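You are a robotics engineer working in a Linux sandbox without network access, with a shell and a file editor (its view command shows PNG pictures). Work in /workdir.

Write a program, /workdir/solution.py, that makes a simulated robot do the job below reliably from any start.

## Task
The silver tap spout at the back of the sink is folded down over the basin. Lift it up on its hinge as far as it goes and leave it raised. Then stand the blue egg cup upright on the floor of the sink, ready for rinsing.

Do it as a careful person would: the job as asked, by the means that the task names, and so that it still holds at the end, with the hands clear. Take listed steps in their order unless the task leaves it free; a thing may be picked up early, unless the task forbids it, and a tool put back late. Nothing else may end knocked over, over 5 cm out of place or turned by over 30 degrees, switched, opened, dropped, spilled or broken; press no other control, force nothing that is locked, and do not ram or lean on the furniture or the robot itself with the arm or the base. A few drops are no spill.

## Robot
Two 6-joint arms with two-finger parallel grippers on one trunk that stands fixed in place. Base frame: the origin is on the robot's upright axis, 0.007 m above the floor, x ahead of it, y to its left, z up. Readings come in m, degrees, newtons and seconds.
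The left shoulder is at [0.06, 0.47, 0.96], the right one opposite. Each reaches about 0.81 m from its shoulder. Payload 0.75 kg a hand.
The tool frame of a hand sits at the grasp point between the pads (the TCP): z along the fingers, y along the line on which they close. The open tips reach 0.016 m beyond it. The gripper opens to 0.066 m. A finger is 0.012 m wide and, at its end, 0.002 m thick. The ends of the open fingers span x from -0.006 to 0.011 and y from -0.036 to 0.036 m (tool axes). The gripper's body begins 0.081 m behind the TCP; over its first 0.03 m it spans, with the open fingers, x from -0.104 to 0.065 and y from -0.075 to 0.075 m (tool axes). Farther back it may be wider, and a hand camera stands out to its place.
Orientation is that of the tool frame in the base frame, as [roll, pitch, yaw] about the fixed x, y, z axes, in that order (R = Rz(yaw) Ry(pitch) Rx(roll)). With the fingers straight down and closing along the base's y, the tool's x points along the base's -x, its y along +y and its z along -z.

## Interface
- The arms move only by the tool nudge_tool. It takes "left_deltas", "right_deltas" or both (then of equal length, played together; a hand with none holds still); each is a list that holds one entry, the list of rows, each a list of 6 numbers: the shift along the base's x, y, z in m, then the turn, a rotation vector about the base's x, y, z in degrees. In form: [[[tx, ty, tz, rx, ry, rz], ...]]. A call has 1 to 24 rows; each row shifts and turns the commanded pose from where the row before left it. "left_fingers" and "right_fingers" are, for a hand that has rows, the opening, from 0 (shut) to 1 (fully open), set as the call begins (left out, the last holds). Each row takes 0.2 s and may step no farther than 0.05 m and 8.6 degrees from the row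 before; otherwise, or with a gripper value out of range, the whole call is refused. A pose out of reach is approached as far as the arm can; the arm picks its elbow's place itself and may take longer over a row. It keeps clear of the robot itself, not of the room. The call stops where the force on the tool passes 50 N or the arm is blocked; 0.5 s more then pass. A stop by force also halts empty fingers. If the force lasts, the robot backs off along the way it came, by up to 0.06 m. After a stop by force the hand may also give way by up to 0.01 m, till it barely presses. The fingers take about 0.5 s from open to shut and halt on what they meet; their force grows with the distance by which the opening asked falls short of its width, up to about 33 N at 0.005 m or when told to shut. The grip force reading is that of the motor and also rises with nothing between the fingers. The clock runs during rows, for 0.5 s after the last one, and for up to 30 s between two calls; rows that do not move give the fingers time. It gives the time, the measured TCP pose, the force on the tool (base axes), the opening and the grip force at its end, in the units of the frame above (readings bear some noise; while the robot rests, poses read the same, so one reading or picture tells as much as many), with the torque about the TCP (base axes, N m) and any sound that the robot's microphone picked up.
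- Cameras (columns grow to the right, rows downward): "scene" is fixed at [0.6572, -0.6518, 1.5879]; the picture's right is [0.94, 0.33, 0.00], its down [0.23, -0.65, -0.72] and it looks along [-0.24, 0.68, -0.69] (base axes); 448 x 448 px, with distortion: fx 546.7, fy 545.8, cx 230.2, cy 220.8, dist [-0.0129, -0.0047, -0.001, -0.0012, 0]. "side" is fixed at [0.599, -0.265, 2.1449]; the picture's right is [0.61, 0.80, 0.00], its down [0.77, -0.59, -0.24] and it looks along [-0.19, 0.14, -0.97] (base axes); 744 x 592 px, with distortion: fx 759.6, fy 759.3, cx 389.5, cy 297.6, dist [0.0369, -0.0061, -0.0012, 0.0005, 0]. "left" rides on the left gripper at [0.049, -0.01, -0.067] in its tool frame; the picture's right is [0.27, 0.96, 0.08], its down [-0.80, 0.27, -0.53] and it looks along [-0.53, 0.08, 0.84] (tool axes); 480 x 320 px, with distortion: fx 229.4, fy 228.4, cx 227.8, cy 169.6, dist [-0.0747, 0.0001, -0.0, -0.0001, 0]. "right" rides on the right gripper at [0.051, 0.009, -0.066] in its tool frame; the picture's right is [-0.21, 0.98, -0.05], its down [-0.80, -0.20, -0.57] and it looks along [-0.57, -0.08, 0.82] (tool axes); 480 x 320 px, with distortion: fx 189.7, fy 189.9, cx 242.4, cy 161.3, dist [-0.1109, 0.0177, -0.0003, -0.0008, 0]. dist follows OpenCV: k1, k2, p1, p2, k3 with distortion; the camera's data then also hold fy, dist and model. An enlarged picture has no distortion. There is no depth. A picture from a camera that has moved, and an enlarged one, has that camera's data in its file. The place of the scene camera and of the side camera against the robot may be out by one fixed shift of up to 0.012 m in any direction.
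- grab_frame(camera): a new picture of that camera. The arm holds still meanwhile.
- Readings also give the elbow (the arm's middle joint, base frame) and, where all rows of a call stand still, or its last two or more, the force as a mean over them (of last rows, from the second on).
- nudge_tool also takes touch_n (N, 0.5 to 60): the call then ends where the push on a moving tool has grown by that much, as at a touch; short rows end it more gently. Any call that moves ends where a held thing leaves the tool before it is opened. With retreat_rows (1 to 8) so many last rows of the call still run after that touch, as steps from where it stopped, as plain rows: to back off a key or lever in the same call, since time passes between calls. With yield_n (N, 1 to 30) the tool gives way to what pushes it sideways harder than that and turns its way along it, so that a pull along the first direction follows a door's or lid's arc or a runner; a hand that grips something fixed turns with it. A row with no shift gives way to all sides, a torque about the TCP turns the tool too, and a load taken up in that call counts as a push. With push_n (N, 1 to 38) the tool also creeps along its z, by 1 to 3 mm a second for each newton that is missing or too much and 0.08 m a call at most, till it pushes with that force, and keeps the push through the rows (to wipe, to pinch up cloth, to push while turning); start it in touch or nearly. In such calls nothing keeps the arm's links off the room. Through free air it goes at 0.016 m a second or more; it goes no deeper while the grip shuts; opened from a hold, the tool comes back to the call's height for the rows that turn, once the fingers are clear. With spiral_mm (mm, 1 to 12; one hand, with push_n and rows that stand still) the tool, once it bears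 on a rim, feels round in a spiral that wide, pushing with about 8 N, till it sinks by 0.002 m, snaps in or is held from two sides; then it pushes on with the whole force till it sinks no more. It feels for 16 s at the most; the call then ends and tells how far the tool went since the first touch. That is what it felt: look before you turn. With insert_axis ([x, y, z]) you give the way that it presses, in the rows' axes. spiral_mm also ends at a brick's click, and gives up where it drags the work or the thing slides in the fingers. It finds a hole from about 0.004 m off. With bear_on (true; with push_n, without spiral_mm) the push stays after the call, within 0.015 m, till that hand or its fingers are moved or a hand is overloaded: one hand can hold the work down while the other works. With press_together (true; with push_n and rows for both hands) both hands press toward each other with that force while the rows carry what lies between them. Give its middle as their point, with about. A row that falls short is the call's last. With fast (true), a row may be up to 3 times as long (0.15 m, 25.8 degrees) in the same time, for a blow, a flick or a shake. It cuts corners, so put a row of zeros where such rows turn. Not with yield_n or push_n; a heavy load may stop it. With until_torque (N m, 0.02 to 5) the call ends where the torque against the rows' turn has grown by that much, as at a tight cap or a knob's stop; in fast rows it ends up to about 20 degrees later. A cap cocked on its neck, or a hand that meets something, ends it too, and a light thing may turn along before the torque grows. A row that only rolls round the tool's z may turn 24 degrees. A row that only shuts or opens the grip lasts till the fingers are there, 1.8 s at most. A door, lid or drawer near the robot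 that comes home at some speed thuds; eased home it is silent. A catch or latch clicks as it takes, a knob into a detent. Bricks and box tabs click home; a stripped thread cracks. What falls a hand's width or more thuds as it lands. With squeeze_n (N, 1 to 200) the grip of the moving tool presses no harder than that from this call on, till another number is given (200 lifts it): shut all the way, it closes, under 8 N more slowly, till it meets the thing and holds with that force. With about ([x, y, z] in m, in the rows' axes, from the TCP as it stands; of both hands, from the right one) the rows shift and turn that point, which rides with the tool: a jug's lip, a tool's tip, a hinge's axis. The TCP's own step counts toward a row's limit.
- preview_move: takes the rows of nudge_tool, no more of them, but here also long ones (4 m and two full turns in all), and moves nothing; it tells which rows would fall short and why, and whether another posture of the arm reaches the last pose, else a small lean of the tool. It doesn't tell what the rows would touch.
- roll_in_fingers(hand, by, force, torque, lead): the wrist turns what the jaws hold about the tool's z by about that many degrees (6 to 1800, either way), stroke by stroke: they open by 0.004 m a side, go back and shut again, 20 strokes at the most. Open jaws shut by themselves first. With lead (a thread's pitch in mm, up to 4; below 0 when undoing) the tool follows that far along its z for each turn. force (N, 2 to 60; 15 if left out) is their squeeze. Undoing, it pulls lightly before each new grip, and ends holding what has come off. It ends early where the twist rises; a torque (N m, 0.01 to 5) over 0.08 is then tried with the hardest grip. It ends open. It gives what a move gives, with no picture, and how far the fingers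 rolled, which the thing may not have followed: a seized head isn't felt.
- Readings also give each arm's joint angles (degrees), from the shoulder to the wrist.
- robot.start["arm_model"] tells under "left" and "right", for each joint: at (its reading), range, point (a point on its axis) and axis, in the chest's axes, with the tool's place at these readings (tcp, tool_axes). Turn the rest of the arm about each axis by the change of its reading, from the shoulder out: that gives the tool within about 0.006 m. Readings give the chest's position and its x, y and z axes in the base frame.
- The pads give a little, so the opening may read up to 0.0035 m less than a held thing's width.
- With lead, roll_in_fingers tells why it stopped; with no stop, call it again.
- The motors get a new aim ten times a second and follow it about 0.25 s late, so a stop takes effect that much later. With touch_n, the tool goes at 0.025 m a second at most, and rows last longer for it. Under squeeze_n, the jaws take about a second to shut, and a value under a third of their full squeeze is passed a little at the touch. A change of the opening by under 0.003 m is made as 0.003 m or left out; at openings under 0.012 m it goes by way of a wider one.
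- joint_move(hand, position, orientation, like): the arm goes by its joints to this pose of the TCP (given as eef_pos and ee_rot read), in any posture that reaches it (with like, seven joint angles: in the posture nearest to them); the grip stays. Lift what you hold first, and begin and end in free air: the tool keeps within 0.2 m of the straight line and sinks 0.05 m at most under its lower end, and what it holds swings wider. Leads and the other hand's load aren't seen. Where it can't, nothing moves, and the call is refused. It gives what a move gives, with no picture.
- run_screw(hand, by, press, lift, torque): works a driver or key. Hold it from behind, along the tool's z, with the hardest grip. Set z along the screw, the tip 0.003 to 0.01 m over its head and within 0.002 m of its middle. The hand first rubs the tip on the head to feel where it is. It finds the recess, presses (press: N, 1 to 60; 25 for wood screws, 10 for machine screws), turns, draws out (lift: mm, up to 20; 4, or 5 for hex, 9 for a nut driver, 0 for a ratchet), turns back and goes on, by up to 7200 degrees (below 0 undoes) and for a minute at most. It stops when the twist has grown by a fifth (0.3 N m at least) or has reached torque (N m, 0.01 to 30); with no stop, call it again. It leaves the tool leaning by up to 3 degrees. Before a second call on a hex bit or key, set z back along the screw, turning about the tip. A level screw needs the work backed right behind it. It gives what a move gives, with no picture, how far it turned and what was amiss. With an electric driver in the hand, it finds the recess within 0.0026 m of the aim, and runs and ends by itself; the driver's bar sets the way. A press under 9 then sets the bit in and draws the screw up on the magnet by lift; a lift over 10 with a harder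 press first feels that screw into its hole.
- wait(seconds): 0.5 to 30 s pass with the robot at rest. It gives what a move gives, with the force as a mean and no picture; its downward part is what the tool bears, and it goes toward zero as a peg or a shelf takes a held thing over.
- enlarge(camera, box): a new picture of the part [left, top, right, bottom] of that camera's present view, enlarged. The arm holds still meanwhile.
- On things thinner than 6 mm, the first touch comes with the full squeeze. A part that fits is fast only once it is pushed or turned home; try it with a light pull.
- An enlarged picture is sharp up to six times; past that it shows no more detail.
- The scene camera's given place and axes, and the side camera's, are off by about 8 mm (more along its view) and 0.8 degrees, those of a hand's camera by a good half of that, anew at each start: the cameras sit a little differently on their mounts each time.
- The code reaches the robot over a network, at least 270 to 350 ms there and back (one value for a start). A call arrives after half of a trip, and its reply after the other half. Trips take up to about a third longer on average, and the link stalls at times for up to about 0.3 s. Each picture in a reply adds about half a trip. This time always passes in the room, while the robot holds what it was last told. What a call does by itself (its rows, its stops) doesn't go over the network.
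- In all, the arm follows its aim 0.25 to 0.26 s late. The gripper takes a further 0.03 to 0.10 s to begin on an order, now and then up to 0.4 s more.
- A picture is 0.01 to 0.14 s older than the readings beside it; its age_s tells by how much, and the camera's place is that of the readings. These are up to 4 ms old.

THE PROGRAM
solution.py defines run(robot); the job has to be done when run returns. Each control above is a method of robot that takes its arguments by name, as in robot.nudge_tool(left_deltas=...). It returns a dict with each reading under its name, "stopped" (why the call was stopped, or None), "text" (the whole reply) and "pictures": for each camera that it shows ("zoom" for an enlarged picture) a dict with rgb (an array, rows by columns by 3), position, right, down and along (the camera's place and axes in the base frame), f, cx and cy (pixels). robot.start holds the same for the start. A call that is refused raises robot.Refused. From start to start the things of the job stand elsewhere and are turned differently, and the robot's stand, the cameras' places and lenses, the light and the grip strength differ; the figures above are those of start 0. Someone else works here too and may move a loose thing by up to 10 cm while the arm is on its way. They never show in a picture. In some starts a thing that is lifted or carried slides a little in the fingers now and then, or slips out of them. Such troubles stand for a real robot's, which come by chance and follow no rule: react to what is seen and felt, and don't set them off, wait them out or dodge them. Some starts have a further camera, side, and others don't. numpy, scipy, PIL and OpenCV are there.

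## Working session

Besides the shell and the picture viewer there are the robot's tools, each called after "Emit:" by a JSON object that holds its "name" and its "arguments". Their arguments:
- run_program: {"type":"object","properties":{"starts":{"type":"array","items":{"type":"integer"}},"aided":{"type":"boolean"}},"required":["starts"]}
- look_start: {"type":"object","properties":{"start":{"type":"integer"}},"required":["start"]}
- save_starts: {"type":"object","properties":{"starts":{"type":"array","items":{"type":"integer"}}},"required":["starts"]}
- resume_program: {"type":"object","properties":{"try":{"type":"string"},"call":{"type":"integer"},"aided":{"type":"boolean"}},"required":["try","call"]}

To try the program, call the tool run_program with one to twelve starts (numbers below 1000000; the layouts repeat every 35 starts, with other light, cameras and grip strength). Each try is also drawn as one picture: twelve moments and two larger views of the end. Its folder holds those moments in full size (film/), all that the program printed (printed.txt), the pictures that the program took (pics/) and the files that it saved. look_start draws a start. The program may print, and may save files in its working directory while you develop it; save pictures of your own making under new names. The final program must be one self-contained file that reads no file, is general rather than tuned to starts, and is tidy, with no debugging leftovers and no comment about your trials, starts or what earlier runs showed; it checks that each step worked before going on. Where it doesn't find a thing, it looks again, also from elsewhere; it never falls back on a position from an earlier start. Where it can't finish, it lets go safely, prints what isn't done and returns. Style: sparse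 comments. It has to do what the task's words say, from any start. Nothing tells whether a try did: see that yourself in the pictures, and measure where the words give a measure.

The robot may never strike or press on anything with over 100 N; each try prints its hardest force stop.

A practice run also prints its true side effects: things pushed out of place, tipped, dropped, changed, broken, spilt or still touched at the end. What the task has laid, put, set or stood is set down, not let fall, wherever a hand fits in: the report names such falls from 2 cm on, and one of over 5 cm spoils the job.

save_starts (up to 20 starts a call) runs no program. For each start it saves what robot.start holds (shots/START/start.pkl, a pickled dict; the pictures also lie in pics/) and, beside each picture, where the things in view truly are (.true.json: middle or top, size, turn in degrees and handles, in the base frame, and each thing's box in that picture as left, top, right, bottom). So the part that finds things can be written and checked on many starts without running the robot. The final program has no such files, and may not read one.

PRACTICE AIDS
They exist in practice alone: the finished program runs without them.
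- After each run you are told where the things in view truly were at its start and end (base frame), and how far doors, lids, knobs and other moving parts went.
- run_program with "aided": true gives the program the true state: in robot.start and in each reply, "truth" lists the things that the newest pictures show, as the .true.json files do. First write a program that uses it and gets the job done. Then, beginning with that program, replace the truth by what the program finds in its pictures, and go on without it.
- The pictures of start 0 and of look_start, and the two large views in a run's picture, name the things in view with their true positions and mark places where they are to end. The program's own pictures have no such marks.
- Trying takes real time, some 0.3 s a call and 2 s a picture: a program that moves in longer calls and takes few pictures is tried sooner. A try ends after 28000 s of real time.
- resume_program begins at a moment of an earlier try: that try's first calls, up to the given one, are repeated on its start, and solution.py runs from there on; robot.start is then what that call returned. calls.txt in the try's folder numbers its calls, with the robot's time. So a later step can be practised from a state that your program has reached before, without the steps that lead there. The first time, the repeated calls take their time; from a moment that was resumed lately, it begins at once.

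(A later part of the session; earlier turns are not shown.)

```bash
cd /workdir && cat src/a_geom.py src/b_view.py src/c_sink.py src/d_room.py
```

```text
"""Raise the folding tap spout, then stand the egg cup on the floor of the sink."""
import copy
import itertools
import re

import cv2
import numpy as np
from scipy.sparse.csgraph import dijkstra
from scipy.spatial.transform import Rotation

DEG = np.pi / 180
X, Y, Z = np.eye(3)
inv, norm = np.linalg.inv, np.linalg.norm


def unit(v):
    return v / np.maximum(np.linalg.norm(v, axis=-1, keepdims=True), 1e-12)


def turn(rotvec):
    return Rotation.from_rotvec(rotvec).as_matrix()


def about(axis, angle):
    cross = np.cross(np.eye(3), axis)
    angle = np.asarray(angle, float)[..., None, None]
    return np.eye(3) + np.sin(angle) * cross + (1 - np.cos(angle)) * (cross @ cross)


def turn_between(start, end):
    return Rotation.from_matrix(end[:3, :3] @ start[:3, :3].T).as_rotvec()


def pose(position=(0, 0, 0), axes=np.eye(3)):
    position = np.asarray(position, float)
    T = np.zeros(np.broadcast_shapes(position.shape[:-1], axes.shape[:-2]) + (4, 4))
    T[..., :3, :3], T[..., :3, 3], T[..., 3, 3] = axes, position, 1
    return T


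def twist(x):
    return pose(x[..., :3], turn(x[..., 3:6]))


def shifted(T, by):
    return pose(by) @ T


def apart(a, b):
    return norm((a - b)[..., :3, 3], axis=-1)


def between(start, end, count):
    share = np.arange(1, count + 1)[:, None] / count
    return pose(start[:3, 3] + share * (end - start)[:3, 3], turn(share * turn_between(start, end)) @ start[:3, :3])


def apply(T, points):
    return np.asarray(points) @ T[:3, :3].T + T[:3, 3]


def best_of(rated):
    return max(rated, key=lambda pair: pair[0], default=(0.0, None))


def grid(*axes):
    return np.stack(np.meshgrid(*axes, indexing="ij"), -1).reshape(-1, len(axes))


# ---------------------------------------------------------------- pictures

class View:
    """A picture, its lens, and the camera's pose T in some frame."""

    def __init__(self, picture):
        self.rgb = np.asarray(picture["rgb"])
        self.size = np.array(self.rgb.shape[1::-1])
        axes = np.column_stack([picture[k] for k in ("right", "down", "along")])
        self.T = pose(picture["position"], Rotation.from_matrix(axes).as_matrix())
        self.focal = np.array([picture["f"], picture.get("fy", picture["f"])])
        self.centre = np.array([picture["cx"], picture["cy"]])
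        self.dist = np.asarray(picture.get("dist", np.zeros(5)), float)
        smooth = cv2.GaussianBlur(self.rgb.astype(np.float32), (0, 0), 0.6)
        self.shade = np.log(smooth.mean(2) + 12)
        self.clear = np.ones(self.shade.shape, bool)
        red, green, blue = cv2.split(smooth)
        cast = np.float32(np.clip(np.median(((blue + 5) / (red + 5))[red >= np.median(red)]), 0.6, 1.4))
        self.blueness = np.maximum(blue / cast - 1.7 * red, -70)
        self.blue = (blue / cast > np.maximum(np.minimum(1.5 * red + 6, 1.16 * red + 14), 1.1 * green)) & (red < 135)

    def at(self, T):
        other = copy.copy(self)
        other.T = T
        return other

    def distort(self, xy):
        k1, k2, p1, p2, k3 = self.dist
        x, y = xy[..., 0], xy[..., 1]
        r2 = np.minimum(x * x + y * y, 3.0)
        k = 1 + r2 * (k1 + r2 * (k2 + r2 * k3))
        return np.stack([x * k + 2 * p1 * x * y + p2 * (r2 + 2 * x * x),
                         y * k + 2 * p2 * x * y + p1 * (r2 + 2 * y * y)], -1)

    def pixels(self, local):
        xy = np.clip(local[..., :2] / np.maximum(local[..., 2:], 1e-4), -9, 9)
        return self.distort(xy) * self.focal + self.centre

    def project(self, points):
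        return self.pixels((np.asarray(points) - self.T[:3, 3]) @ self.T[:3, :3])

    def ray(self, uv):
        seen = (np.asarray(uv, float) - self.centre) / self.focal
        xy = seen
        for _ in range(20):
            xy = xy + seen - self.distort(xy)
        return unit(np.concatenate([xy, np.ones_like(xy[..., :1])], -1)) @ self.T[:3, :3].T

    def inside(self, uv, margin=3):
        return np.all((uv > margin) & (uv < self.size - 1 - margin), -1)

    def scale(self, points):
        return self.focal[0] / norm(points - self.T[:3, 3], axis=-1)


def lookup(image, uv):
    ij = np.clip(np.rint(uv).astype(int), 0, np.array(image.shape[1::-1]) - 1)
    return image[ij[..., 1], ij[..., 0]]


def normals(view, points, tangents):
    uv = view.project(points)
    along = unit(view.project(points + 1e-4 * tangents) - uv)
    return uv, along[:, ::-1] * [1, -1]


def profiles(image, uv, normal, offsets):
    line = uv[:, None] + normal[:, None] * offsets[..., None]
    side = normal[:, None, ::-1] * [1.5, -1.5]
    if not len(uv):
        return line[..., 0]
    return sum(cv2.remap(image, (line + k * side).astype(np.float32), None, cv2.INTER_CUBIC,
                         borderMode=cv2.BORDER_REPLICATE) for k in (-1, 0, 1)) / 3


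def best_offset(response, offsets, least):
    best = response.argmax(1)
    return offsets[best], (response.max(1) > least) & (best > 0) & (best < len(offsets) - 1)


def find_steps(image, uv, normal, reach, least):
    """Where the image rises most steeply along each normal."""
    s = np.arange(-reach, reach + 0.01, 0.25)
    return best_offset(profiles(image, uv, normal, s + 1) - profiles(image, uv, normal, s - 1), s, least)


def find_dark_lines(image, uv, normal, reach, width):
    s = np.arange(-reach, reach + 0.01, 0.25)
    flank = width[:, None] / 2 + 1.3
    a, mid, b = (profiles(image, uv, normal, s + k * flank) for k in (-1, 0, 1))
    depth = np.minimum(a, b) - mid
    return best_offset(np.where(depth > 0.05, (a + b) / 2 - mid + 0.3 * depth, 0), s, 0.1)


def fit_edges(match, x, sigma, reaches, prior=None):
    """Robust fit of parameters to edges. match(x, reach) gives a function of x: the misses in pixels."""
    prior = x if prior is None else prior
    misses = np.zeros(0)
    for reach in reaches:
        miss = match(x, reach)
        misses = miss(x)
        if len(misses) < 4:
            break
        J = np.column_stack([(miss(x + 1e-3 * s * e) - misses) / (1e-3 * s)
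                             for s, e in zip(sigma, np.eye(len(x)))])
        step = np.zeros(len(x))
        for scale in reach * np.array([0.6, 0.4, 0.25, 0.2, 0.2, 0.2]):
            weight = 2 / (1 + ((misses + J @ step) / scale) ** 2) ** 2
            information = J.T @ (J * weight[:, None]) + np.diag(sigma ** -2.0)
            step = -np.linalg.solve(information, J.T @ (weight * misses) + (x - prior) / sigma ** 2)
        x, misses = x + step, misses + J @ step
    return x, int((np.abs(misses) < 0.7).sum())


def segment(a, b, count):
    a, b = np.array(a, float), np.array(b, float)
    return a + np.outer((np.arange(count) + 0.5) / count, b - a), np.tile(unit(b - a), (count, 1))


def arc(centre, radius, start, end, count):
    a = start + (end - start) * (np.arange(count) + 0.5) / count
    out = np.column_stack([np.cos(a), np.sin(a), 0 * a])
    return centre + radius * out, np.cross(Z, out)


def join(parts):
    return tuple(np.concatenate(p) for p in zip(*parts))


def rounded_box(x0, x1, y0, y1, r, z):
    corners = np.array([[x1 - r, y1 - r, z], [x0 + r, y1 - r, z], [x0 + r, y0 + r, z], [x1 - r, y0 + r, z]])
    parts = []
    for k, out in enumerate((Y, -X, -Y, X)):
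        parts.append(arc(corners[k], r, k * np.pi / 2, (k + 1) * np.pi / 2, 6))
        parts.append(segment(corners[k] + r * out, corners[(k + 1) % 4] + r * out, 28))
    return join(parts)


# ---------------------------------------------------------------- the sink unit
# Its frame: origin in the middle of the basin's floor, x to the back, y to the left.

COUNTER_Z = 0.116
DRAIN = np.array([0.011, -0.005, 0.0])
SINK_SEAL = rounded_box(-0.1783, 0.1783, -0.2125, 0.2047, 0.0365, 0.120)
HOB_SEAL = rounded_box(-0.180, 0.180, 0.2816, 0.7603, 0.0326, 0.1203)
PLUG_RING = arc(DRAIN, 0.0202, 0, 2 * np.pi, 20)
LINES, LINE_TANGENTS = join([SINK_SEAL, HOB_SEAL, PLUG_RING])
LINE_WIDTHS = np.repeat([0.004, 0.003, 0.001], [len(p[0]) for p in (SINK_SEAL, HOB_SEAL, PLUG_RING)])
LINE_FACES = np.cross(LINE_TANGENTS, Z) * (LINES[:, 2:] > 0) + 1.1 * Z


def line_nearness(view, spread):
    """For eight directions of the normal: how near each pixel is to a thin dark line."""
    rows, columns = np.indices(view.shade.shape, np.float32)
    maps = []
    for a in np.arange(8) * np.pi / 8:
        flanks = [cv2.remap(view.shade, columns + float(k * np.cos(a)), rows + float(k * np.sin(a)),
                            cv2.INTER_LINEAR, borderMode=cv2.BORDER_REPLICATE) for k in (-2.5, 2.5)]
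        tip = np.rint(4 * np.array([-np.sin(a), np.cos(a)])).astype(int)
        kernel = cv2.line(np.zeros((9, 9), np.float32), (4 - tip).tolist(), (4 + tip).tolist(), 1)
        dark = (np.minimum(*flanks) - view.shade > 0.08).astype(np.float32)
        off_line = cv2.filter2D(dark, -1, kernel / kernel.sum()) < 0.75
        distance = cv2.distanceTransform(off_line.astype(np.uint8), cv2.DIST_L2, 3)
        maps.append(np.exp(-0.5 * (np.minimum(distance, 99) / spread) ** 2))
    return np.stack(maps, -1)


def line_scores(view, cameras):
    """For each candidate pose of the camera: how well the seals fall on dark lines."""
    near = line_nearness(view, 5) * view.clear[..., None]
    points, tangents = LINES[::3], LINE_TANGENTS[::3]
    scores = []
    for T in np.array_split(cameras, len(cameras) // 2000 + 1):
        local = (points - T[:, None, :3, 3]) @ T[:, :3, :3]
        uv = view.pixels(local)
        d = view.pixels(local + 1e-3 * tangents @ T[:, :3, :3]) - uv
        way = np.rint(np.arctan2(d[..., 0], -d[..., 1]) * 8 / np.pi).astype(int) % 8
        ij = np.clip(np.rint(uv).astype(int), 0, view.size - 1)
        scores.append((near[ij[..., 1], ij[..., 0], way] * view.inside(uv)).sum(1))
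    return np.concatenate(scores)


def fit_seals(views, cameras, guesses, prior, sigma):
    """The x for which cameras(x), a pose for each view, lays the seals on their lines; and how many points agree."""
    def match(x, reach):
        found = []
        for view, T in zip(views, cameras(x)):
            uv, normal = normals(view.at(T), LINES, LINE_TANGENTS)
            ok = view.inside(uv) & lookup(view.clear, uv) & (((T[:3, 3] - LINES) * LINE_FACES).sum(1) > 0)
            points, uv, normal = LINES[ok], uv[ok], normal[ok]
            offset, ok = find_dark_lines(view.shade, uv, normal, reach, LINE_WIDTHS[ok] * view.at(T).scale(points))
            found.append((view, points[ok], (uv + normal * offset[:, None])[ok], normal[ok]))
        return lambda x: np.concatenate([((view.at(T).project(points) - uv) * normal).sum(1)
                                         for (view, points, uv, normal), T in zip(found, cameras(x))])

    order = np.argsort(-sum(line_scores(view, T) for view, T in zip(views, cameras(guesses))))
    fits = [fit_edges(match, x, sigma, (10, 7, 4, 3, 2, 2), prior) for x in guesses[order[[0, 1, 3, 7, 15, 31]]]]
    return max(fits, key=lambda fit: fit[1])


def find_sink(view):
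    """From a fixed camera: the sink's x, y, z and yaw in the base frame, and the view in the sink's frame."""
    def cameras(x):
        return [inv(pose(x[..., :3], about(Z, x[..., 3]))) @ view.T @ twist(x[..., 4:])]

    places = grid(np.arange(0.35, 0.76, 0.015), np.arange(-0.6, 0.31, 0.015), [0.755], np.arange(-15, 16, 2.5) * DEG)
    guesses = np.pad(places, ((0, 0), (0, 6)))
    sigma = np.r_[1, 1, 0.02, 1, np.repeat([0.006, 0.5 * DEG], 3)]
    x, agree = fit_seals([view], cameras, guesses, guesses.mean(0), sigma)
    return (x[:4], view.at(cameras(x)[0])) if agree > 70 else None


# ---------------------------------------------------------------- the fingers, as the hand's camera sees them

def finger_edges():
    points, tangents = join([segment([-0.0191, 0.0377, -0.035], [-0.0014, 0.033, 0.0154], 14),
                             segment([0.0001, 0.033, 0.0154], [0.0068, 0.033, 0.0154], 7),
                             segment([0.0083, 0.0348, 0.0154], [0.0144, 0.0481, -0.015], 14),
                             segment([-0.0094, 0.0380, -0.035], [0.0023, 0.0348, -0.0021], 10),
                             segment([0.0023, 0.0348, -0.0021], [0.0052, 0.0368, -0.020], 7)])
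    mirror = np.array([1, -1, 1])
    return join([(points, tangents), (points * mirror, -tangents * mirror)])


def fit_mount(views, mount):
    """The camera's pose on the tool, from pictures of the open fingers; None if they don't show."""
    points, tangents = finger_edges()
    uv, normal = normals(views[0].at(mount), points, tangents)
    sigma = np.array([0.003, 0.003, 0.006, 0.005, 0.005, 0.005])
    shifts = grid(*[np.linspace(-3.5 * s, 3.5 * s, 21) for s in sigma[:3]])
    local = apply(inv(mount), points) - shifts[:, None]
    score = -0.01 * ((shifts / sigma[:3]) ** 2).sum(1)
    for view in views:
        soft = cv2.GaussianBlur(view.shade, (0, 0), 1.5)
        slope = np.stack(np.gradient(soft)[::-1], -1)
        slope /= norm(slope, axis=-1, keepdims=True) + 0.03
        score += ((lookup(slope, view.pixels(local)) * normal).sum(-1).clip(0) ** 3).sum(1) / len(views)

    def match(x, reach):
        found = []
        for view in views:
            uv, normal = normals(view.at(mount @ twist(x)), points, tangents)
            offset, ok = find_steps(np.exp(view.shade / 2), uv, normal, reach, 0.5)
            ok &= view.inside(uv)
            found.append((view, ok, (uv + normal * offset[:, None])[ok], normal[ok]))
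        return lambda x: np.concatenate([((view.at(mount @ twist(x)).project(points[ok]) - uv) * normal).sum(1)
                                         for view, ok, uv, normal in found])

    x, agree = fit_edges(match, np.r_[shifts[score.argmax()], 0, 0, 0], sigma, (4, 3, 2, 2), np.zeros(6))
    return mount @ twist(x) if agree > 0.45 * len(points) * len(views) else None


def clear_of_fingers(view, mount, opening):
    outline = np.array([[-0.003, -0.001, 0.017], [0.010, -0.001, 0.017], [0.010, 0.003, 0.017],
                        [0.016, 0.016, -0.015], [0.024, 0.040, -0.045], [-0.030, 0.045, -0.070],
                        [-0.034, 0.006, -0.075], [0.020, 0.006, -0.060]])
    dense = np.concatenate([np.linspace(a, b, 6) for a, b in itertools.combinations(outline, 2)])
    covered = np.zeros(view.shade.shape, np.uint8)
    for side in (1, -1):
        uv = view.at(mount).project((dense + opening / 2 * Y) * [1, side, 1])
        cv2.fillConvexPoly(covered, cv2.convexHull(np.rint(uv).astype(np.int32)), 1)
    return cv2.dilate(covered, np.ones((5, 5), np.uint8)) == 0


# ---------------------------------------------------------------- the furniture and the spout

HINGE = np.array([0.217, -0.0314, 0.141])
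SPOUT_LENGTH, SPOUT_TRAVEL = 0.155, 52 * DEG
COUNTER_FRONT, COUNTER_BACK, COUNTER_END = -0.218, 0.285, -0.28
BASIN_WALL = np.array([[-1, 0], [0.012, 0], [0.034, 0.018], [0.053, 0.10], [0.072, 0.122], [3, 0.122]])
CHAIN_END = np.array([0.13, -0.08, 0.0])
BOXES = np.array([[[-0.220, -1.2, 0.0], [-0.196, -0.28, 1.5]],        # locker door
                  [[-0.252, -0.34, 0.22], [-0.22, -0.30, 0.30]],      # its latch
                  [[-0.055, 0.285, 0.0], [0.150, 0.745, 0.152]],      # pan support
                  [[0.190, -0.13, 0.0], [0.245, 0.16, 0.168]],        # tap body and valve
                  [[0.100, 0.100, 0.17], [0.225, 0.166, 0.245]],      # hand shower
                  [[0.000, -0.02, 0.0], [0.022, 0.005, 0.024]],       # ring of the plug
                  [[0.285, -1.2, 0.0], [1.0, 1.5, 1.5]]])             # back wall


def off_basin_floor(points):
    q = np.abs(points[..., :2] - [0, -0.004]) - [0.090, 0.113]
    return norm(np.maximum(q, 0), axis=-1) + np.minimum(q.max(-1), 0)


def distance_to_segment(points, a, b):
    t = np.clip((points - a) @ (b - a) / ((b - a) @ (b - a)), 0, 1)
    return norm(points - a - t[..., None] * (b - a), axis=-1)


def distance_to_furniture(points):
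    section = np.stack([off_basin_floor(points), points[..., 2]], -1)
    nearest = np.min([distance_to_segment(section, a, b) for a, b in zip(BASIN_WALL, BASIN_WALL[1:])], 0)
    nearest *= np.sign(section[..., 1] - np.interp(section[..., 0], *BASIN_WALL.T))
    for low, high in BOXES:
        q = np.maximum(low - points, points - high)
        nearest = np.minimum(nearest, norm(np.maximum(q, 0), axis=-1) + np.minimum(q.max(-1), 0))
    return nearest


def along_spout(angle, distance):
    return HINGE + np.multiply.outer(distance, [-np.cos(angle), 0, np.sin(angle)])


def spout_outline(angle, eye):
    distance = np.linspace(0.05, SPOUT_LENGTH, 18)
    middles, radii = along_spout(angle, distance), np.interp(distance, [0.03, SPOUT_LENGTH], [0.015, 0.011])
    axis, sight = along_spout(angle, 1.0) - HINGE, unit(middles[-1] - eye)
    across = unit(np.cross(axis, sight))
    a = np.linspace(0.15, np.pi - 0.15, 10)
    out = np.outer(np.cos(a), across) + np.outer(np.sin(a), np.cross(sight, across))
    flanks = [(middles + side * np.outer(radii, across), np.tile(axis, (len(radii), 1))) for side in (1, -1)]
    return join(flanks + [(middles[-1] + radii[-1] * out, np.cross(sight, out))])


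def spout_scores(view, angles):
    slope = np.stack(np.gradient(cv2.GaussianBlur(view.shade, (0, 0), 0.8))[::-1], -1)
    slope /= norm(slope, axis=-1, keepdims=True) + 0.015
    scores = []
    for angle in angles:
        uv, normal = normals(view, *spout_outline(angle, view.T[:3, 3]))
        play = np.linspace(-1, 1, 5)[:, None, None] * (0.5 + 0.0015 * view.scale(HINGE)) * normal
        edge = ((lookup(slope, uv + play) * normal).sum(-1) ** 6).max(0)
        scores.append(np.where(view.inside(uv) & lookup(view.clear, uv), edge, 0.1).mean())
    return np.array(scores)


def find_spout(views):
    """How far the spout is raised; None if no angle stands out. Views from its side count most."""
    angles = np.arange(-4, 58) * DEG
    weights = [abs(unit(view.T[:3, 3] - HINGE)[1]) for view in views]
    scores = sum((weight * spout_scores(view, angles) for view, weight in zip(views, weights)), 0 * angles)
    best = angles[scores.argmax()]
    note('  spout views', [(round(angles[spout_scores(v, angles).argmax()] / DEG), round(float(spout_scores(v, angles).max()), 2), round(float(abs(unit(v.T[:3, 3] - HINGE)[1])), 2)) for v in views], round(best / DEG), round(scores.max() - scores[np.abs(angles - best) > 8 * DEG].max(), 3))  #DEV
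    return best if scores.max() > scores[np.abs(angles - best) > 8 * DEG].max() + 0.04 else None
```

```bash
cd /workdir && cat src/e_cup.py src/f_arm.py
```

```text
# ---------------------------------------------------------------- the egg cup
# Its frame: origin on the axis at half height, z toward the mouth. Shapes are in radii and heights.

def rings(*radius_height):
    return np.concatenate([arc((h - 0.5) * Z, r, 0, 2 * np.pi, 40)[0] for r, h in radius_height])


BOWL = rings((0.53, 0.46), (0.66, 0.49), (0.80, 0.53), (0.89, 0.59), (0.925, 0.66), (1.0, 0.985), (0.98, 1.0))
FOOT = rings((0.80, 0.0), (0.835, 0.02), (0.825, 0.05), (0.47, 0.19))
STEM = rings((0.43, 0.19), (0.405, 0.46))
MOUTH = rings((0.94, 0.995))
FAIR_MATCH, GOOD_MATCH = 0.6, 0.79


class Cup:
    def __init__(self, T, radius=0.025, height=0.062):
        self.T, self.radius, self.height = T, radius, height
        self.centre, self.axis = T[:3, 3], T[:3, 2]
        self.lean = np.arccos(np.clip(self.axis[2], -1, 1))

    def at(self, T):
        return Cup(T, self.radius, self.height)

    def points(self, shape=np.vstack([BOWL, FOOT])):
        return apply(self.T, shape * [self.radius, self.radius, self.height])

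    def bottom(self):
        return self.points()[:, 2].min()

    def apart(self, other):
        ends = np.outer([-0.5, 0.5], Z)
        return norm(self.points(ends) - other.points(ends), axis=1).max()

    def resting(self, axes, ground):
        return self.at(pose((ground - self.at(pose(axes=axes)).bottom()) * Z, axes))

    def parts(self, view):
        shows_mouth = (view.T[:3, 3] - self.centre) @ self.axis > self.height / 2
        return (FOOT, STEM, BOWL, MOUTH)[:3 + int(shows_mouth)]

    def draw(self, view):
        """The pixels that should be blue."""
        image = np.zeros(view.shade.shape, np.uint8)
        for part in self.parts(view):
            uv = np.rint(view.project(self.points(part)).clip(-2000, 2000) * 16).astype(np.int32)
            cv2.fillConvexPoly(image, cv2.convexHull(uv), int(part is not MOUTH), shift=4)
        return image > 0

    def outline(self, view):
        """Where the blue ends: points in the cup's own units, their pixels, and normals toward the blue."""
        chords = []
        for part in self.parts(view):
            uv = view.project(self.points(part)).astype(np.float32)
            hull = part[cv2.convexHull(uv, clockwise=part is not MOUTH, returnPoints=False)[:, 0]]
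            chords += [segment(a, b, 1 + int(20 * abs(b - a)[2])) for a, b in zip(hull, np.roll(hull, -1, 0))]
        own, along = join(chords)
        uv, normal = normals(view, self.points(own), self.points(own + along) - self.points(own))
        drawn, inner, outer = self.draw(view), uv + 1.5 * normal, uv - 2 * normal
        keep = lookup(drawn & view.clear, inner) & lookup(~drawn & view.clear, outer) & view.inside(uv)
        return own[keep], uv[keep], normal[keep]

    def overlap(self, view):
        """How well the blue at and around the cup's place matches its shape, from 0 to 1."""
        drawn = self.draw(view) & view.clear
        left, top, width, height = cv2.boundingRect(drawn.astype(np.uint8))
        pad = max(width, height) // 4
        window = np.s_[max(top - pad, 0):top + height + pad, max(left - pad, 0):left + width + pad]
        drawn, blue = drawn[window], (view.blue & view.clear)[window]
        least = 0.7 * self.radius * self.height * view.scale(self.centre) ** 2 / 2
        return (drawn & blue).sum() / max((drawn | blue).sum(), least)


def fit_cup(views, cup, shift, lean, size=1e-4):
    """Fits the cup's outline to the pictures; shift, lean and size tell how far each may be off."""
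    def changed(x):
        return Cup(pose(cup.centre + x[:3], turn(x[3:6]) @ cup.T[:3, :3]), cup.radius + x[6], cup.height + x[7])

    def match(x, reach):
        found = []
        for view in views:
            own, uv, normal = changed(x).outline(view)
            offset, ok = find_steps(view.blueness, uv, normal, reach, 5)
            found.append((view, own[ok], (uv + normal * offset[:, None])[ok], normal[ok]))
        return lambda x: np.concatenate([((view.project(changed(x).points(own)) - uv) * normal).sum(1)
                                         for view, own, uv, normal in found])

    sigma = np.r_[np.ones(3) * shift, np.ones(3) * lean, size * cup.radius, size * cup.height]
    far = np.clip(0.007 * max(view.scale(cup.centre) for view in views), 3, 16)
    return changed(fit_edges(match, np.zeros(8), sigma, np.r_[far, np.geomspace(far, 2.5, 6)])[0])


def blue_blobs(view):
    mask = cv2.morphologyEx((view.blue & view.clear).astype(np.uint8), cv2.MORPH_OPEN, np.ones((3, 3), np.uint8))
    labels = cv2.connectedComponents(cv2.dilate(mask, np.ones((7, 7), np.uint8)))[1] * mask
    areas = np.bincount(labels.ravel())[1:]
    return [labels == k + 1 for k in np.argsort(-areas)[:8] if areas[k] > 25]


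def middle(mask):
    m = cv2.moments(mask.view(np.uint8), True)
    return np.array([m["m10"], m["m01"]]) / max(m["m00"], 1)


def onto_blob(view, cup, blob, level):
    """Shifts the cup till it covers the blob: at its present height if level, else as far off as its size tells."""
    eye = view.T[:3, 3]
    way, distance = view.ray(middle(blob)), norm(cup.centre - eye)
    for _ in range(3):
        if level:
            distance = (cup.centre[2] - eye[2]) / min(way[2], -0.05)
        cup = cup.at(pose(eye + distance * way, cup.T[:3, :3]))
        drawn = cup.draw(view) & view.clear
        if not drawn.any():
            break
        way = unit(way + view.ray(middle(blob)) - view.ray(middle(drawn)))
        distance *= np.clip(np.sqrt(0.9 * drawn.sum() / blob.sum()), 0.7, 1.4)
    return cup


def ground_under(point):
    return 0.0 if off_basin_floor(point) < 0.05 else COUNTER_Z


def on_worktop(point):
    return COUNTER_FRONT - 0.02 < point[0] < COUNTER_BACK and COUNTER_END < point[1] < 0.5


RESTING = [np.eye(3), about(Y, np.pi), *(about(Z, np.arange(16) * np.pi / 8) @ about(Y, 86 * DEG))]


def search_cup(view, model):
    """The cup at rest anywhere on the worktop or in the basin: its overlap and the cup, or 0 and None."""
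    fits = []
    for blob, ground in itertools.product(blue_blobs(view), (0.0, COUNTER_Z)):
        place = onto_blob(view, model.at(pose((ground + 0.03) * Z)), blob, True).centre
        area = blob.sum() / view.scale(place) ** 2
        at_rim = place + (view.T[:3, 3] - place) * max(COUNTER_Z - place[2], 0) / (view.T[2, 3] - place[2])
        if on_worktop(place) and ground_under(place) == ground_under(at_rim) == ground and 1e-4 < area < 8e-3:
            standing, *fallen = [onto_blob(view, model.resting(axes, ground), blob, True) for axes in RESTING]
            for guess in standing, max(fallen, key=lambda cup: cup.overlap(view)):
                fits.append(fit_cup([view], guess, [0.01, 0.01, 0.001], [0.003, 0.003, 0.3], 0.03))
    return best_of((fit.overlap(view), fit) for fit in fits)


def track_cup(view, cup, lean):
    """The cup in a close view, lying about as it did: its overlap and the cup."""
    guesses = [cup] + [onto_blob(view, cup, blob, False) for blob in blue_blobs(view)[:3]]
    guesses.sort(key=lambda guess: -guess.overlap(view))
    fits = [fit_cup([view], guess, 0.02, lean) for guess in guesses[:2]]
    return best_of((fit.overlap(view), fit) for fit in fits)


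# ---------------------------------------------------------------- the arms

UPPER_ARM, UPPER_BEND, FOREARM, HAND_LENGTH, FULL_OPENING = 0.30585, 0.19595, 0.30, 0.1998, 0.066
SQUEEZE = 14
TOOL_ON_WRIST = turn(Y * np.pi / 2)
TUCKED, POISED = np.array([[-42, 113, 0, 109], [5, 80, 0, 80]]) * DEG
JOINT_SAG = np.array([0, -1.55, -0.3, 0, 0, 0]) * DEG
JOINT_FRICTION = np.array([0.13, 1.15, 0.4, 0.12, 0.17, 0.13]) * DEG
JOINT_STIFFNESS = np.array([155, 155, 155, 60, 60, 60])
FINGER_BALLS = np.array([[0.003, 0.035, 0.010, 0.007], [0.001, 0.040, -0.006, 0.012], [0, 0.045, -0.026, 0.019],
                         [-0.002, 0.052, -0.055, 0.027], [-0.002, 0.049, -0.088, 0.030],
                         [0.053, 0.012, -0.072, 0.018]])
HAND_BALLS = np.vstack([FINGER_BALLS, FINGER_BALLS * [1, -1, 1, 1], [-0.080, 0, -0.115, 0.036],
                        [-0.040, 0, -0.115, 0.025], [0, 0, -0.125, 0.040], [0, 0, -0.165, 0.035]])
ARM_RADII = np.r_[np.full(6, 0.04), 0.05, 0.062, 0.065, np.full(4, 0.045)]


class Stuck(Exception):
    """The job can't go on."""


def tool_axes(heading, tilt):
    """Fingers down, then tilted toward the heading; they close on a level line."""
    return about(Z, heading) @ about(Y, np.pi - np.asarray(tilt))


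def backed(T, by):
    return T @ pose(-by * Z)


class Linkage:
    def __init__(self, shoulder):
        self.shoulder = shoulder

    def elbow(self, q):
        return self.shoulder + about(Z, q[..., 0]) @ about(Y, q[..., 1] + UPPER_BEND) @ Z * UPPER_ARM

    def forearm(self, q):
        return about(Z, q[..., 0]) @ about(Y, q[..., 1] + q[..., 2] - np.pi / 2)

    def tool(self, q):
        forearm = self.forearm(q)
        axes = forearm @ about(X, q[..., 3]) @ about(Y, q[..., 4]) @ about(X, q[..., 5]) @ TOOL_ON_WRIST
        return pose(self.elbow(q) + FOREARM * forearm @ X + HAND_LENGTH * axes @ Z, axes)

    def wrist(self, T):
        return T[..., :3, 3] - HAND_LENGTH * T[..., :3, 2]

    def bearing(self, points):
        way = points - self.shoulder
        return np.arctan2(way[..., 1], way[..., 0])

    def joints(self, T):
        x, y, z = np.moveaxis(self.wrist(T) - self.shoulder, -1, 0)
        span = np.clip(np.sqrt(x * x + y * y + z * z), 0.05, UPPER_ARM + FOREARM - 1e-6)
        rise = np.arccos((UPPER_ARM ** 2 + span ** 2 - FOREARM ** 2) / (2 * UPPER_ARM * span))
        fold = np.arccos((span ** 2 - UPPER_ARM ** 2 - FOREARM ** 2) / (2 * UPPER_ARM * FOREARM))
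        q = np.stack([np.arctan2(y, x), np.arctan2(np.hypot(x, y), z) - rise - UPPER_BEND, fold + UPPER_BEND], -1)
        W = np.swapaxes(self.forearm(q), -1, -2) @ T[..., :3, :3] @ TOOL_ON_WRIST.T
        return np.concatenate([q, np.stack([np.arctan2(W[..., 1, 0], -W[..., 2, 0]),
                                            np.arccos(np.clip(W[..., 0, 0], -1, 1)),
                                            np.arctan2(W[..., 0, 1], W[..., 0, 2])], -1)], -1)

    def ease(self, T):
        """1 or more well within reach and joint ranges, 0 at their edge or at a straight wrist."""
        q, reach = self.joints(T) / DEG, self.wrist(T) - self.shoulder
        return np.min([(0.600 - norm(reach, axis=-1)) / 0.025, (norm(reach[..., :2], axis=-1) - 0.07) / 0.04,
                       (66 - q[..., 1]) / 8, (160 - q[..., 2]) / 8, (q[..., 4] - 10) / 16, (124 - q[..., 4]) / 6,
                       (168 - np.abs(q[..., 3])) / 20, (168 - np.abs(q[..., 5])) / 20], 0)

    def balls(self, T, load=()):
        """Centres and radii of balls that cover the open hand, its load and the arm."""
        hand = np.vstack([HAND_BALLS, *load])
        on_hand = hand[:, :3] @ np.swapaxes(T[..., :3, :3], -1, -2) + T[..., None, :3, 3]
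        elbow = self.elbow(self.joints(T))
        links = [np.linspace(self.wrist(T), elbow, 9, axis=-2), np.linspace(elbow, self.shoulder, 4, False, axis=-2)]
        return np.concatenate([on_hand, *links], -2), np.r_[hand[:, 3], ARM_RADII]


class Arm(Linkage):
    """An arm in the sink's frame. Its joints stand at their readings plus offset; aim is what they were told."""

    def __init__(self, robot, side, sink):
        self.robot, self.side, self.reply = robot, side, robot.start
        self.as_read = Linkage(np.add(self.reply["chest position"], self.reply["arm_model"][side]["point"][1]))
        super().__init__((self.as_read.shoulder - sink[:3]) @ about(Z, sink[3]))
        self.offset = np.r_[-sink[3], np.zeros(5)]
        self.aim, self.calibrated = self.led(self.readings, 0), False
        view = View(self.reply["pictures"][side])
        self.mount = inv(self.as_read.tool(self.readings)) @ view.T
        self.last_view = self.placed(view)

    def read(self, name):
        return np.array(self.reply[f"{self.side}_{name}"])

    @property
    def readings(self):
        axes = Rotation.from_euler("xyz", self.read("ee_rot"), degrees=True).as_matrix()
        return self.as_read.joints(pose(self.read("eef_pos"), axes))

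    @property
    def now(self):
        return self.tool(self.readings + self.offset)

    def placed(self, view):
        view.clear = clear_of_fingers(view, self.mount, self.read("grip_width"))
        return view.at(self.now @ self.mount)

    def look(self):
        self.last_view = self.placed(View(self.robot.grab_frame(camera=self.side)["pictures"][self.side]))
        return self.last_view

    def calibrate(self, views, readings):
        """Fits the camera's mount, the shoulder's place and the joints' offsets to views of the sink."""
        mount = fit_mount(views, self.mount)
        if mount is None:
            return
        for view in views:
            view.clear = clear_of_fingers(view, mount, FULL_OPENING)

        def cameras(x):
            return [Linkage(x[..., :3]).tool(q + x[..., 3:9]) @ pose(axes=turn(x[..., 9:])) @ mount for q in readings]

        prior = np.r_[self.shoulder, self.offset, 0, 0, 0]
        sigma = np.r_[0.01, 0.01, 0.008, np.array([0.9, 0.6, 0.7, 2, 1.5, 1.7, 0.2, 0.2, 0.2]) * DEG]
        guesses = prior + 1.2 * sigma * np.random.default_rng(0).normal(size=(8000, len(prior)))
        x, agree = fit_seals(views, cameras, guesses, prior, sigma)
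        note('calib', agree, len(views), (x - prior)[:3] * 1e3, ((x - prior)[3:] / DEG).round(1))  #DEV
        if agree > 30 * len(views):
            self.shoulder, self.offset, self.mount = x[:3], x[3:9], pose(axes=turn(x[9:])) @ mount
            self.calibrated = True

    def command(self, aims, rest=0, **options):
        """Runs through commanded joint angles; False if the robot ended that early."""
        poses, steps = self.as_read.tool(np.array([self.aim, *aims])), []
        for a, b in zip(poses, poses[1:]):
            row = np.r_[(b - a)[:3, 3], turn_between(a, b) / DEG]
            count = int(max(norm(row[:3]) / 0.045, norm(row[3:]) / 8)) + 1
            steps += [(row / count).tolist()] * count
        steps += [[0.0] * 6] * rest
        for first in range(0, len(steps), 24):
            self.reply = self.robot.nudge_tool(**{f"{self.side}_deltas": [steps[first:first + 24]]}, **options)
            short = [text for key, text in self.reply.items() if key.startswith(f"{self.side} hand")]
            row = re.search(r"row (\d+)", str(short))
            if self.reply["stopped"]:
                self.aim = self.led(self.readings, 0)
                return False
            if row:
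                T = poses[0]
                for step in np.array(steps[:first + int(row[1])]):
                    T = pose(T[:3, 3] + step[:3], turn(step[3:] * DEG) @ T[:3, :3])
                self.aim = self.as_read.joints(T)
                return False
        self.aim = [self.aim, *aims][-1]
        return True

    def led(self, q, way):
        """The command that brings the joints to q against sag and friction, moving each that way (-1 to 1)."""
        reach = norm((self.wrist(self.tool(q)) - self.shoulder)[:2])
        return q + (JOINT_SAG + way * JOINT_FRICTION) * [1, reach / 0.5, 1, 1, 1, 1]

    def slack(self):
        """Where the command lies within each joint's friction, from -1 to 1."""
        middle, upper = self.led(self.readings, 0), self.led(self.readings, 1)
        return np.clip((self.aim - middle) / (upper - middle), -1, 1)

    def follow(self, path):
        """Moves through free air; where the joints come to rest then tells what their command truly is."""
        way, before, reversal, aims = self.slack(), self.readings, self.readings, []
        for q in self.joints(np.array(path)) - self.offset:
            moves = np.abs(q - before) > 0.1 * DEG
            reversal = np.where(moves & (way * (q - before) < 0), before, reversal)
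            way, before = np.where(moves, np.sign(q - before), way), np.where(moves, q, before)
            aims.append(self.led(q, way))
        if not self.command(aims, rest=1):
            return False
        self.aim = self.led(self.readings, np.where(way * (self.readings - reversal) > 0.1 * DEG, way, self.slack()))
        note('   move', self.side[0], len(aims), self.now[:3, 3], 'err', ((self.now - path[-1])[:3, 3] * 1e3).round(1), (turn_between(path[-1], self.now) / DEG).round(1), 'q', (self.readings / DEG).round())  #DEV
        return True

    def straight(self, goal, step=0.01):
        return self.follow(between(self.now, goal, int(apart(self.now, goal) / step) + 1))

    def settle(self, goal, within):
        for _ in range(5):
            if not within < apart(self.now, goal) < 0.035 or not self.follow([goal]):
                break
        return apart(self.now, goal) < within + 0.004

    def press(self, start, shift, force):
        """Takes a short step from that pose and bears on with that force, whether the hand can follow or not."""
        q = self.joints(shifted(start, shift))
        levers = (self.tool(q + 1e-4 * np.eye(6)) - self.tool(q))[:, :3, 3] / 1e-4
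        way = np.clip((q - self.joints(start)) / (0.05 * DEG), -1, 1)
        aim = self.led(q - self.offset, way) + levers @ force / JOINT_STIFFNESS
        return self.command([(self.aim + aim) / 2, aim])

    def relax(self):
        self.command([self.led(self.readings, self.slack())])

    def grip(self, opening):
        """Moves the fingers toward that opening and gives the one at which they come to rest."""
        self.command([], 2, squeeze_n=200 if opening else SQUEEZE, **{f"{self.side}_fingers": opening / FULL_OPENING})
        for _ in range(4):
            before = self.read("grip_width")
            self.command([], 1)
            if abs(self.read("grip_width") - before) < 0.0005:
                break
        return self.read("grip_width")
```

```bash
cd /workdir && cat src/g_plan.py devlog.py sum.py; ls runs | tail -15
```

```text
# ---------------------------------------------------------------- planning

STANDOFF = 0.085
CRADLE, CRADLE_OPENING = np.array([-0.0195, -0.003, -0.007]), 0.012
FLOOR = grid(np.arange(-0.06, 0.061, 0.02), np.arange(-0.08, 0.081, 0.02), [0.0])
SPOTS = FLOOR[distance_to_segment(FLOOR, DRAIN, CHAIN_END) > 0.062]


def on_cup(cup, heading, slant):
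    """The tool's pose on the cup's bowl; for a standing cup the slant is the tool's tilt."""
    return backed(cup.T @ pose(0.27 * cup.height * Z, tool_axes(heading, slant)), -0.005)


def under_spout(angle, axes):
    """The tool's pose with the spout's tip at that angle lying in the groove between the fingers."""
    return pose(along_spout(angle, SPOUT_LENGTH), axes) @ pose(-CRADLE)


class Planner:
    """Knows where the spout, the cup and the arms are, and finds poses and ways that keep clear of them."""

    def __init__(self, arms):
        self.arms, self.spout, self.cup, self.held = arms, 0.0, None, None

    def margin(self, arm, T, gap=0.022, ignore=()):
        """1 or more where the arm is at ease and keeps the gap (its small parts half of it); 0 where it touches."""
        load = []
        if self.held and "cup" not in ignore:
            load = np.pad(self.held.points(np.vstack([BOWL[-40::5], FOOT[:40:5]])), ((0, 0), (0, 1)))
        centres, radii = arm.balls(T, load)
        distances = [distance_to_furniture(centres)]
        if "spout" not in ignore:
            distances.append(distance_to_segment(centres, HINGE, along_spout(self.spout, SPOUT_LENGTH)) - 0.014)
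        if self.cup and "cup" not in ignore:
            distances.append(distance_to_segment(centres, *self.cup.points(np.outer([-0.3, 0.3], Z))) - 0.029)
        for other in self.arms:
            if other is not arm:
                chain = other.now[:3, 3], other.wrist(other.now), other.elbow(other.joints(other.now))
                distances += [distance_to_segment(centres, *chain[k:k + 2]) - r for k, r in enumerate((0.11, 0.06))]
        gaps = (np.min(distances, 0) - radii) / np.where(radii < 0.015, gap / 2, gap)
        return np.minimum(gaps.min(-1), arm.ease(T))

    def route(self, arm, goal):
        """A way in joint angles over raised or tucked poses, as short as keeping clear allows."""
        ends = np.array([arm.now, goal])
        detours = np.array([shifted(backed(T, back), up * Z)
                            for T in ends for back in (0, 0.06) for up in (0.03, 0.08, 0.14, 0.2)])
        hubs = [np.r_[q[0] + swing, posture, q[5]]
                for q in arm.joints(ends) for posture in (TUCKED, POISED) for swing in (0, 20 * DEG)]
        nodes = np.vstack([arm.joints(ends), hubs, arm.joints(detours[arm.ease(detours) > 0.2])])
        a, b = np.triu_indices(len(nodes), 1)
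        poses = arm.tool(np.linspace(nodes[a], nodes[b], 24, axis=1))
        margins = self.margin(arm, poses, 0.03 if arm.calibrated else 0.05)
        least = min(margins[0, 0], margins[0, -1], 0.45) - 0.15
        length = apart(poses[:, 1:], poses[:, :-1]).sum(1) + 0.05 * norm(nodes[a] - nodes[b], axis=1)
        cost = 0.02 + length * (1 + 40 * ((1 - margins).clip(0) ** 2).mean(1))
        costs = np.zeros((len(nodes), len(nodes)))
        costs[a, b] = cost * (margins.min(1) > least)
        following = dijkstra(costs, directed=False, indices=1, return_predecessors=True)[1]
        if following[0] < 0:
            raise Stuck(f"the {arm.side} arm finds no free way")
        stops = [0]
        while stops[-1] != 1:
            stops.append(following[stops[-1]])
        note('  route', stops, [round(margins[(a == min(i, j)) & (b == max(i, j))].min(), 2) for i, j in zip(stops, stops[1:])])  #DEV
        return nodes[stops]

    def travel(self, arm, goal, step=0.025):
        if apart(arm.now, goal) < 0.006 and norm(turn_between(arm.now, goal)) < 2 * DEG:
            return True
        stops = self.route(arm, goal)
        dense = np.concatenate([np.linspace(a, b, 40) for a, b in zip(stops, stops[1:])])
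        poses = arm.tool(dense)
        rows = np.maximum(apart(poses[1:], poses[:-1]) / step, np.abs(np.diff(dense, axis=0)).max(1) / (6 * DEG))
        rows = np.r_[0, rows.cumsum()]
        marks = np.r_[np.arange(0.5, rows[-1] - 1, 1), rows[-1] - np.array([0.9, 0.4, 0.12, 0])]
        return arm.follow(arm.tool(np.column_stack([np.interp(marks, rows, q) for q in dense.T])))

    def tuck(self, arm):
        heading = 0.0 if arm.side == "left" else arm.bearing(0.15 * Y)
        return self.travel(arm, arm.tool(np.r_[heading, TUCKED, 0]))

    def lookout(self, arm, points, swing, tilt):
        """The free pose, turned so against the arm's own direction, from which the camera best sees the points."""
        places = grid(np.arange(-0.30, 0.03, 0.04), np.arange(-0.16, 0.45, 0.04), [0.24, 0.28, 0.32])
        T = pose(places, tool_axes(arm.bearing(places) + swing, tilt))
        eyes = T @ arm.mount
        local = (points - eyes[:, None, :3, 3]) @ eyes[:, :3, :3]
        uv = arm.last_view.pixels(local)
        seen = arm.last_view.inside(uv, 15) & lookup(arm.last_view.clear, uv)
        worth = (seen / np.maximum(norm(local, axis=-1), 0.25) ** 2).sum(1)
        margin = self.margin(arm, T, 0.03 if arm.calibrated else 0.06)
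        best = np.argmax(worth / max(worth.max(), 1) - 0.3 * apart(T, arm.now) + 5 * np.minimum(margin, 1))
        return T[best] if margin[best] > 0.6 else None

    def below_spout(self, arm):
        """The best pose from which to lift the spout: nearly level fingers, in line with it where the arm has room."""
        heading, tilt = grid(np.arange(-25, 21, 5) * DEG, np.arange(50, 76, 2.5) * DEG).T
        angles = np.linspace(-6 * DEG, SPOUT_TRAVEL, 5)
        arcs = np.array([under_spout(angle, tool_axes(heading, tilt)) for angle in angles])
        margin = self.margin(arm, np.vstack([arcs, backed(arcs[[0, -1]], 0.06)]), ignore=["spout"]).min(0)
        best = np.argmax(np.minimum(margin, 1) + tilt - 3 * heading ** 2)
        note('spout margin', margin[best].round(2), round(heading[best] / DEG), round(tilt[best] / DEG))  #DEV
        if margin[best] < 0.1:
            raise Stuck("the spout is out of reach")
        return arcs[0, best]

    def stand(self, arm, held, leeway=np.arange(-16, 17, 4) * DEG):
        """The best pose in which the held cup stands on the basin's floor, and its worth."""
        tilts = np.clip(np.arctan2(-held.axis[0], -held.axis[2]), 0, 70 * DEG) + leeway
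        spot, swing, tilt = grid(np.arange(len(SPOTS)), np.arange(-70, 71, 10) * DEG, tilts).T
        spots = SPOTS[spot.astype(int)]
        axes = tool_axes(arm.bearing(spots) + swing, tilt)
        lean = np.arccos(np.clip(axes[:, 2] @ held.axis, -1, 1))
        foot = held.centre - held.axis * held.height / 2
        T = pose(spots - axes @ foot + np.outer(0.83 * held.radius * np.sin(lean), Z), axes)
        margin = self.margin(arm, np.array([T, shifted(T, 0.05 * Z), backed(T, 0.06)]), ignore=["cup"]).min(0)
        worth = np.minimum(np.minimum(margin, 1 + 0.1 * margin), np.interp(lean / DEG, [0, 20, 90], [1.3, 0.2, 0.05]))
        effort = np.abs(arm.joints(T) - arm.joints(arm.now)).max(1)
        best = np.argmax(worth * (1 - 0.05 * effort + 0.8 * spots[:, 1] - 2 * norm(spots, axis=1)))
        return worth[best], T[best]

    def grasp(self, arm):
        """The best grasp on the cup that also lets the arm stand it in the basin, and its worth."""
        options = []
        for slant in np.arange(20, 81, 5) * DEG:
            T = on_cup(self.cup, np.arange(0, 360, 7.5) * DEG, slant)
            poses = np.array([T, backed(T, STANDOFF), shifted(T, 0.04 * Z)])
            margin = self.margin(arm, poses, ignore=["cup"]).min(0)
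            worth = np.minimum(margin, 1 + 0.1 * margin) * (1 - 0.05 * np.abs(arm.joints(T)[:, 3:6:2]).sum(1))
            best = T[worth.argmax()]
            if worth.max() > 0:
                standing = self.stand(arm, self.cup.at(inv(best) @ self.cup.T), np.array([0, -8, -16]) * DEG)[0]
                options.append((min(worth.max(), standing) * (1 - 0.3 * abs(slant - 45 * DEG)), best))
        return best_of(options)


# ---- development only
import pickle, traceback
np.set_printoptions(precision=4, suppress=True, linewidth=200, legacy='1.25')
LOG = []
def note(*a):
    LOG.append(('note', a, None))
    with open('notes.txt', 'a') as f: print(f'[{sum(1 for l in LOG if l[0] not in ("note","start"))}]', *a, file=f)
class Spy:
    def __init__(self, robot):
        self._r = robot; self.start = robot.start; self.Refused = robot.Refused; LOG.append(('start', None, robot.start))
    def __getattr__(self, name):
        f = getattr(self._r, name)
        def call(**kw):
            r = f(**kw); LOG.append((name, kw, r))
            odd = {k: v for k, v in r.items() if not k.startswith(('left_', 'right_', 'chest', 'truth', 'text', 'pict', 'clock', 'taken', 'stops so', 'stopped in', 'left joints', 'right joints')) and v is not None and 'times' not in k}
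            if odd: note('ODD', str(odd)[:150])
            return r
        return call
_run = run
def run(robot):
    try: _run(Spy(robot))
    except Exception: print(traceback.format_exc()[-700:])
    finally: pickle.dump(LOG, open('log.pkl', 'wb'))
def true_spout(robot):
    if 'truth' not in robot.start: return ''
    return [round(52 - t['now'], 1) for t in robot.grab_frame(camera='right')['truth'] if t['name'] == 'tap spout']
# one line per try
import sys,glob,re,numpy as np
for d in sorted(glob.glob(f'/workdir/runs/{sys.argv[1]}_*')):
    N=open(d+'/notes.txt').read();o=[d.split('start')[1],open(d+'/printed.txt').read().strip().split('\n')[-1][:90].replace('Done: the spout is raised and the egg cup stands in the sink.','ok')]
    A=[(float(a),int(f)) for a,f in re.findall(r' arc (\S+) f (\d+)',N)]
    o.append('seen '+','.join(str(round(float(x)))+('' if int(n)<3 else f'v{n}') for x,n in re.findall(r'spout seen (\S+) (\d+)',N)))
    if A: o.append(f'arc {len(A)} f{max([f for a,f in A if a<42]+[0])} end {A[-1][0]:.0f}')
    o.append('grasp '+','.join(re.findall(r'\] grasp (\S+)',N)))
    ov=[float(x) for x in re.findall(r'cup near \((\S+),',N)];o.append(f'near {min(ov,default=0)}'+' None'*N.count('cup near None'))
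    o.append('held '+' '.join(f'{s}°{float(v)*100:.0f}' for v,s in re.findall(r'held \S+ (\S+) \[.*?\] (\S+)',N)))
    o.append('low '+','.join(re.findall(r'lower (\S+) [^\n]*\n(?!\S+ +lower)',N)))
    for k,t in(('blocked','blocked'),('force','force on the tool'),('left','left the tool'),('LEANT','leant'),('REACH','out of reach')):
        n=sum(t in l for l in N.split('\n') if 'ODD' in l)
        if n:o.append(f'{k}x{n}')
    o+=[l[:100] for l in N.split('\n') if 'ODD' in l and not re.search('blocked|force on the tool|left the tool|leant|out of reach',l)]
    print(*o,sep=' | ')
016_start26
016_start27
016_start28
016_start29
016_start7
017_start26
017_start30
017_start31
017_start32
017_start33
017_start34
017_start40
017_start41
017_start42
017_start43
```

```bash
cd /workdir && grep -n -A22 '\] stand' runs/017_start26/notes.txt | cut -c1-170 | tail -40; echo; grep -A16 '\] stand' runs/017_start42/notes.txt | cut -c1-170 | tail -24; cat runs/017_start26/printed.txt; ls runs/017_start26
```

```text
57:[62] stand 1.18 [0.0016 0.0615 0.038 ] [ 0.05  0.42 -0.9 ]
58-[62]   route [0, 10, 19, 1] [1.38, 1.62, 1.67]
59-[63]    move r 22 [0.0026 0.0619 0.0766] err [1.  0.4 3.6] [ 0.5 -0.2 -0.2] q [  6.  25. 106.  35.  45. -90.]
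60-[64] held 0.0443 0.96 [4.9 0.4 6.5] 25 -0.04
61-[65]    move r 5 [0.0008 0.0604 0.0482] err [-0.8 -1.1 -0.8] [-0.2 -0.1 -0.1] q [  6.  28. 107.  37.  41. -93.]
62-[66] held 0.0443 0.95 [4.8 0.4 6.6] 25 -0.04
63-[67]   lower 6.4 [-3.7 -2.1  4.2]
64-[68]   lower 3.6 [-4.7 -0.4  5.5]
65-[69]   lower 2.6 [-5.6 -0.9  6.2]
66-[70]   lower 1.8 [-12.2  -0.5  10.2]
67-[71]   lower 1.6 [-11.   -2.3  13.3]
68-[72]   lower -0.4 [ 2.2  0.5 12.3]
69-[73]   lower -1.0 [-1.2  0.1 13.9]
70-[74]   lower -4.7 [-5.  -0.6 13.3]
71-[75]   lower -6.8 [-9.1 -0.3 13.2]
72-[76]   lower -9.2 [-9.2 -1.5 14.3]
73-[77]   lower -12.0 [-11.9  -1.1  16.1]
74-[81]    move r 10 [0.0029 0.0341 0.0882] err [ 0.8  0.6 -0.7] [0.1 0.2 0.3] q [  2.  22. 108.  36.  47. -94.]
75-[82] cup near (0.91, array([-0.0014,  0.0568,  0.0321]), array([0.01, 0.01, 1.  ]), array([-7.8, -5.8, 14.2]))
76-[82]   route [0, 10, 1] [0.56, 1.43]
77-[83]    move r 21 [-0.2945 -0.0443  0.3695] err [ 0.8 -0.1  0.6] [-0.  -0.3  0. ] q [ 27. -42. 112.  -0. 109.   5.]
78-[85]   spout views [(50, 0.53, 0.07), (51, 0.34, 0.31)] 51 0.085
79-[85] spout seen 51.0 2

[61] stand 1.11 [0.0639 0.0406 0.0418] [ 0.71  0.05 -0.71]
[61]   route [0, 22, 1] [1.12, 1.46]
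[62]    move r 23 [0.064  0.0407 0.0782] err [0.1 0.1 1.4] [-0.  -0.1 -0.2] q [ 41.  47.  71. -53.  35.  73.]
[63] held 0.0405 0.93 [8.2 0.1 3.9] 28 -0.01
[63] stand 1.11 [0.0655 0.0402 0.0359] [ 0.46  0.03 -0.89]
[63]   route [0, 1] [0.84]
[64]    move r 8 [0.0649 0.041  0.0708] err [-0.6  0.9 -0.1] [ 0.  -0.   0.4] q [ 38.  53.  54. -21.  52.  42.]
[65] held 0.0405 0.94 [8.8 0.5 1.8] 25 -0.01
[66]    move r 4 [0.0661 0.04   0.0486] err [ 0.7 -0.2  1.7] [ 0.1  0.1 -0.1] q [ 38.  56.  54. -22.  50.  43.]
[67] held 0.0405 0.93 [ 8.9 -0.2  1.6] 25 0.0
[68]   lower 9.8 [5.9 3.5 5.4]
[69]   lower 6.4 [-2.  -0.1  4.9]
[70]   lower 4.5 [-1.3 -0.4  5.9]
[71]   lower 4.5 [-11.5  -9.9   8.3]
[72]   lower 4.7 [-13.6 -10.6   9.3]
[76]    move r 11 [0.0348 0.0383 0.099 ] err [ 0.4  0.7 -1.8] [ 0.1 -0.3  0.1] q [ 40.  45.  65. -24.  50.  47.]
[77] cup near (0.89, array([0.0638, 0.0398, 0.0313]), array([-0.,  0.,  1.]), array([ 2.9,  0.1, -2.9]))
[77]   route [0, 1] [1.43]
[79]    move r 27 [-0.3784 -0.2261  0.3662] err [-0.2  0.1  0.7] [-0.2 -0.1 -0. ] q [ 45. -42. 113.  -2. 110.  -1.]
[81]   spout views [(51, 0.5, 0.78), (56, 0.38, 0.09)] 51 0.225
[81] spout seen 51.0 2
Done: the spout is raised and the egg cup stands in the sink.
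calls.txt
film
film.png
log.pkl
notes.txt
pics
printed.txt
solution.py
```

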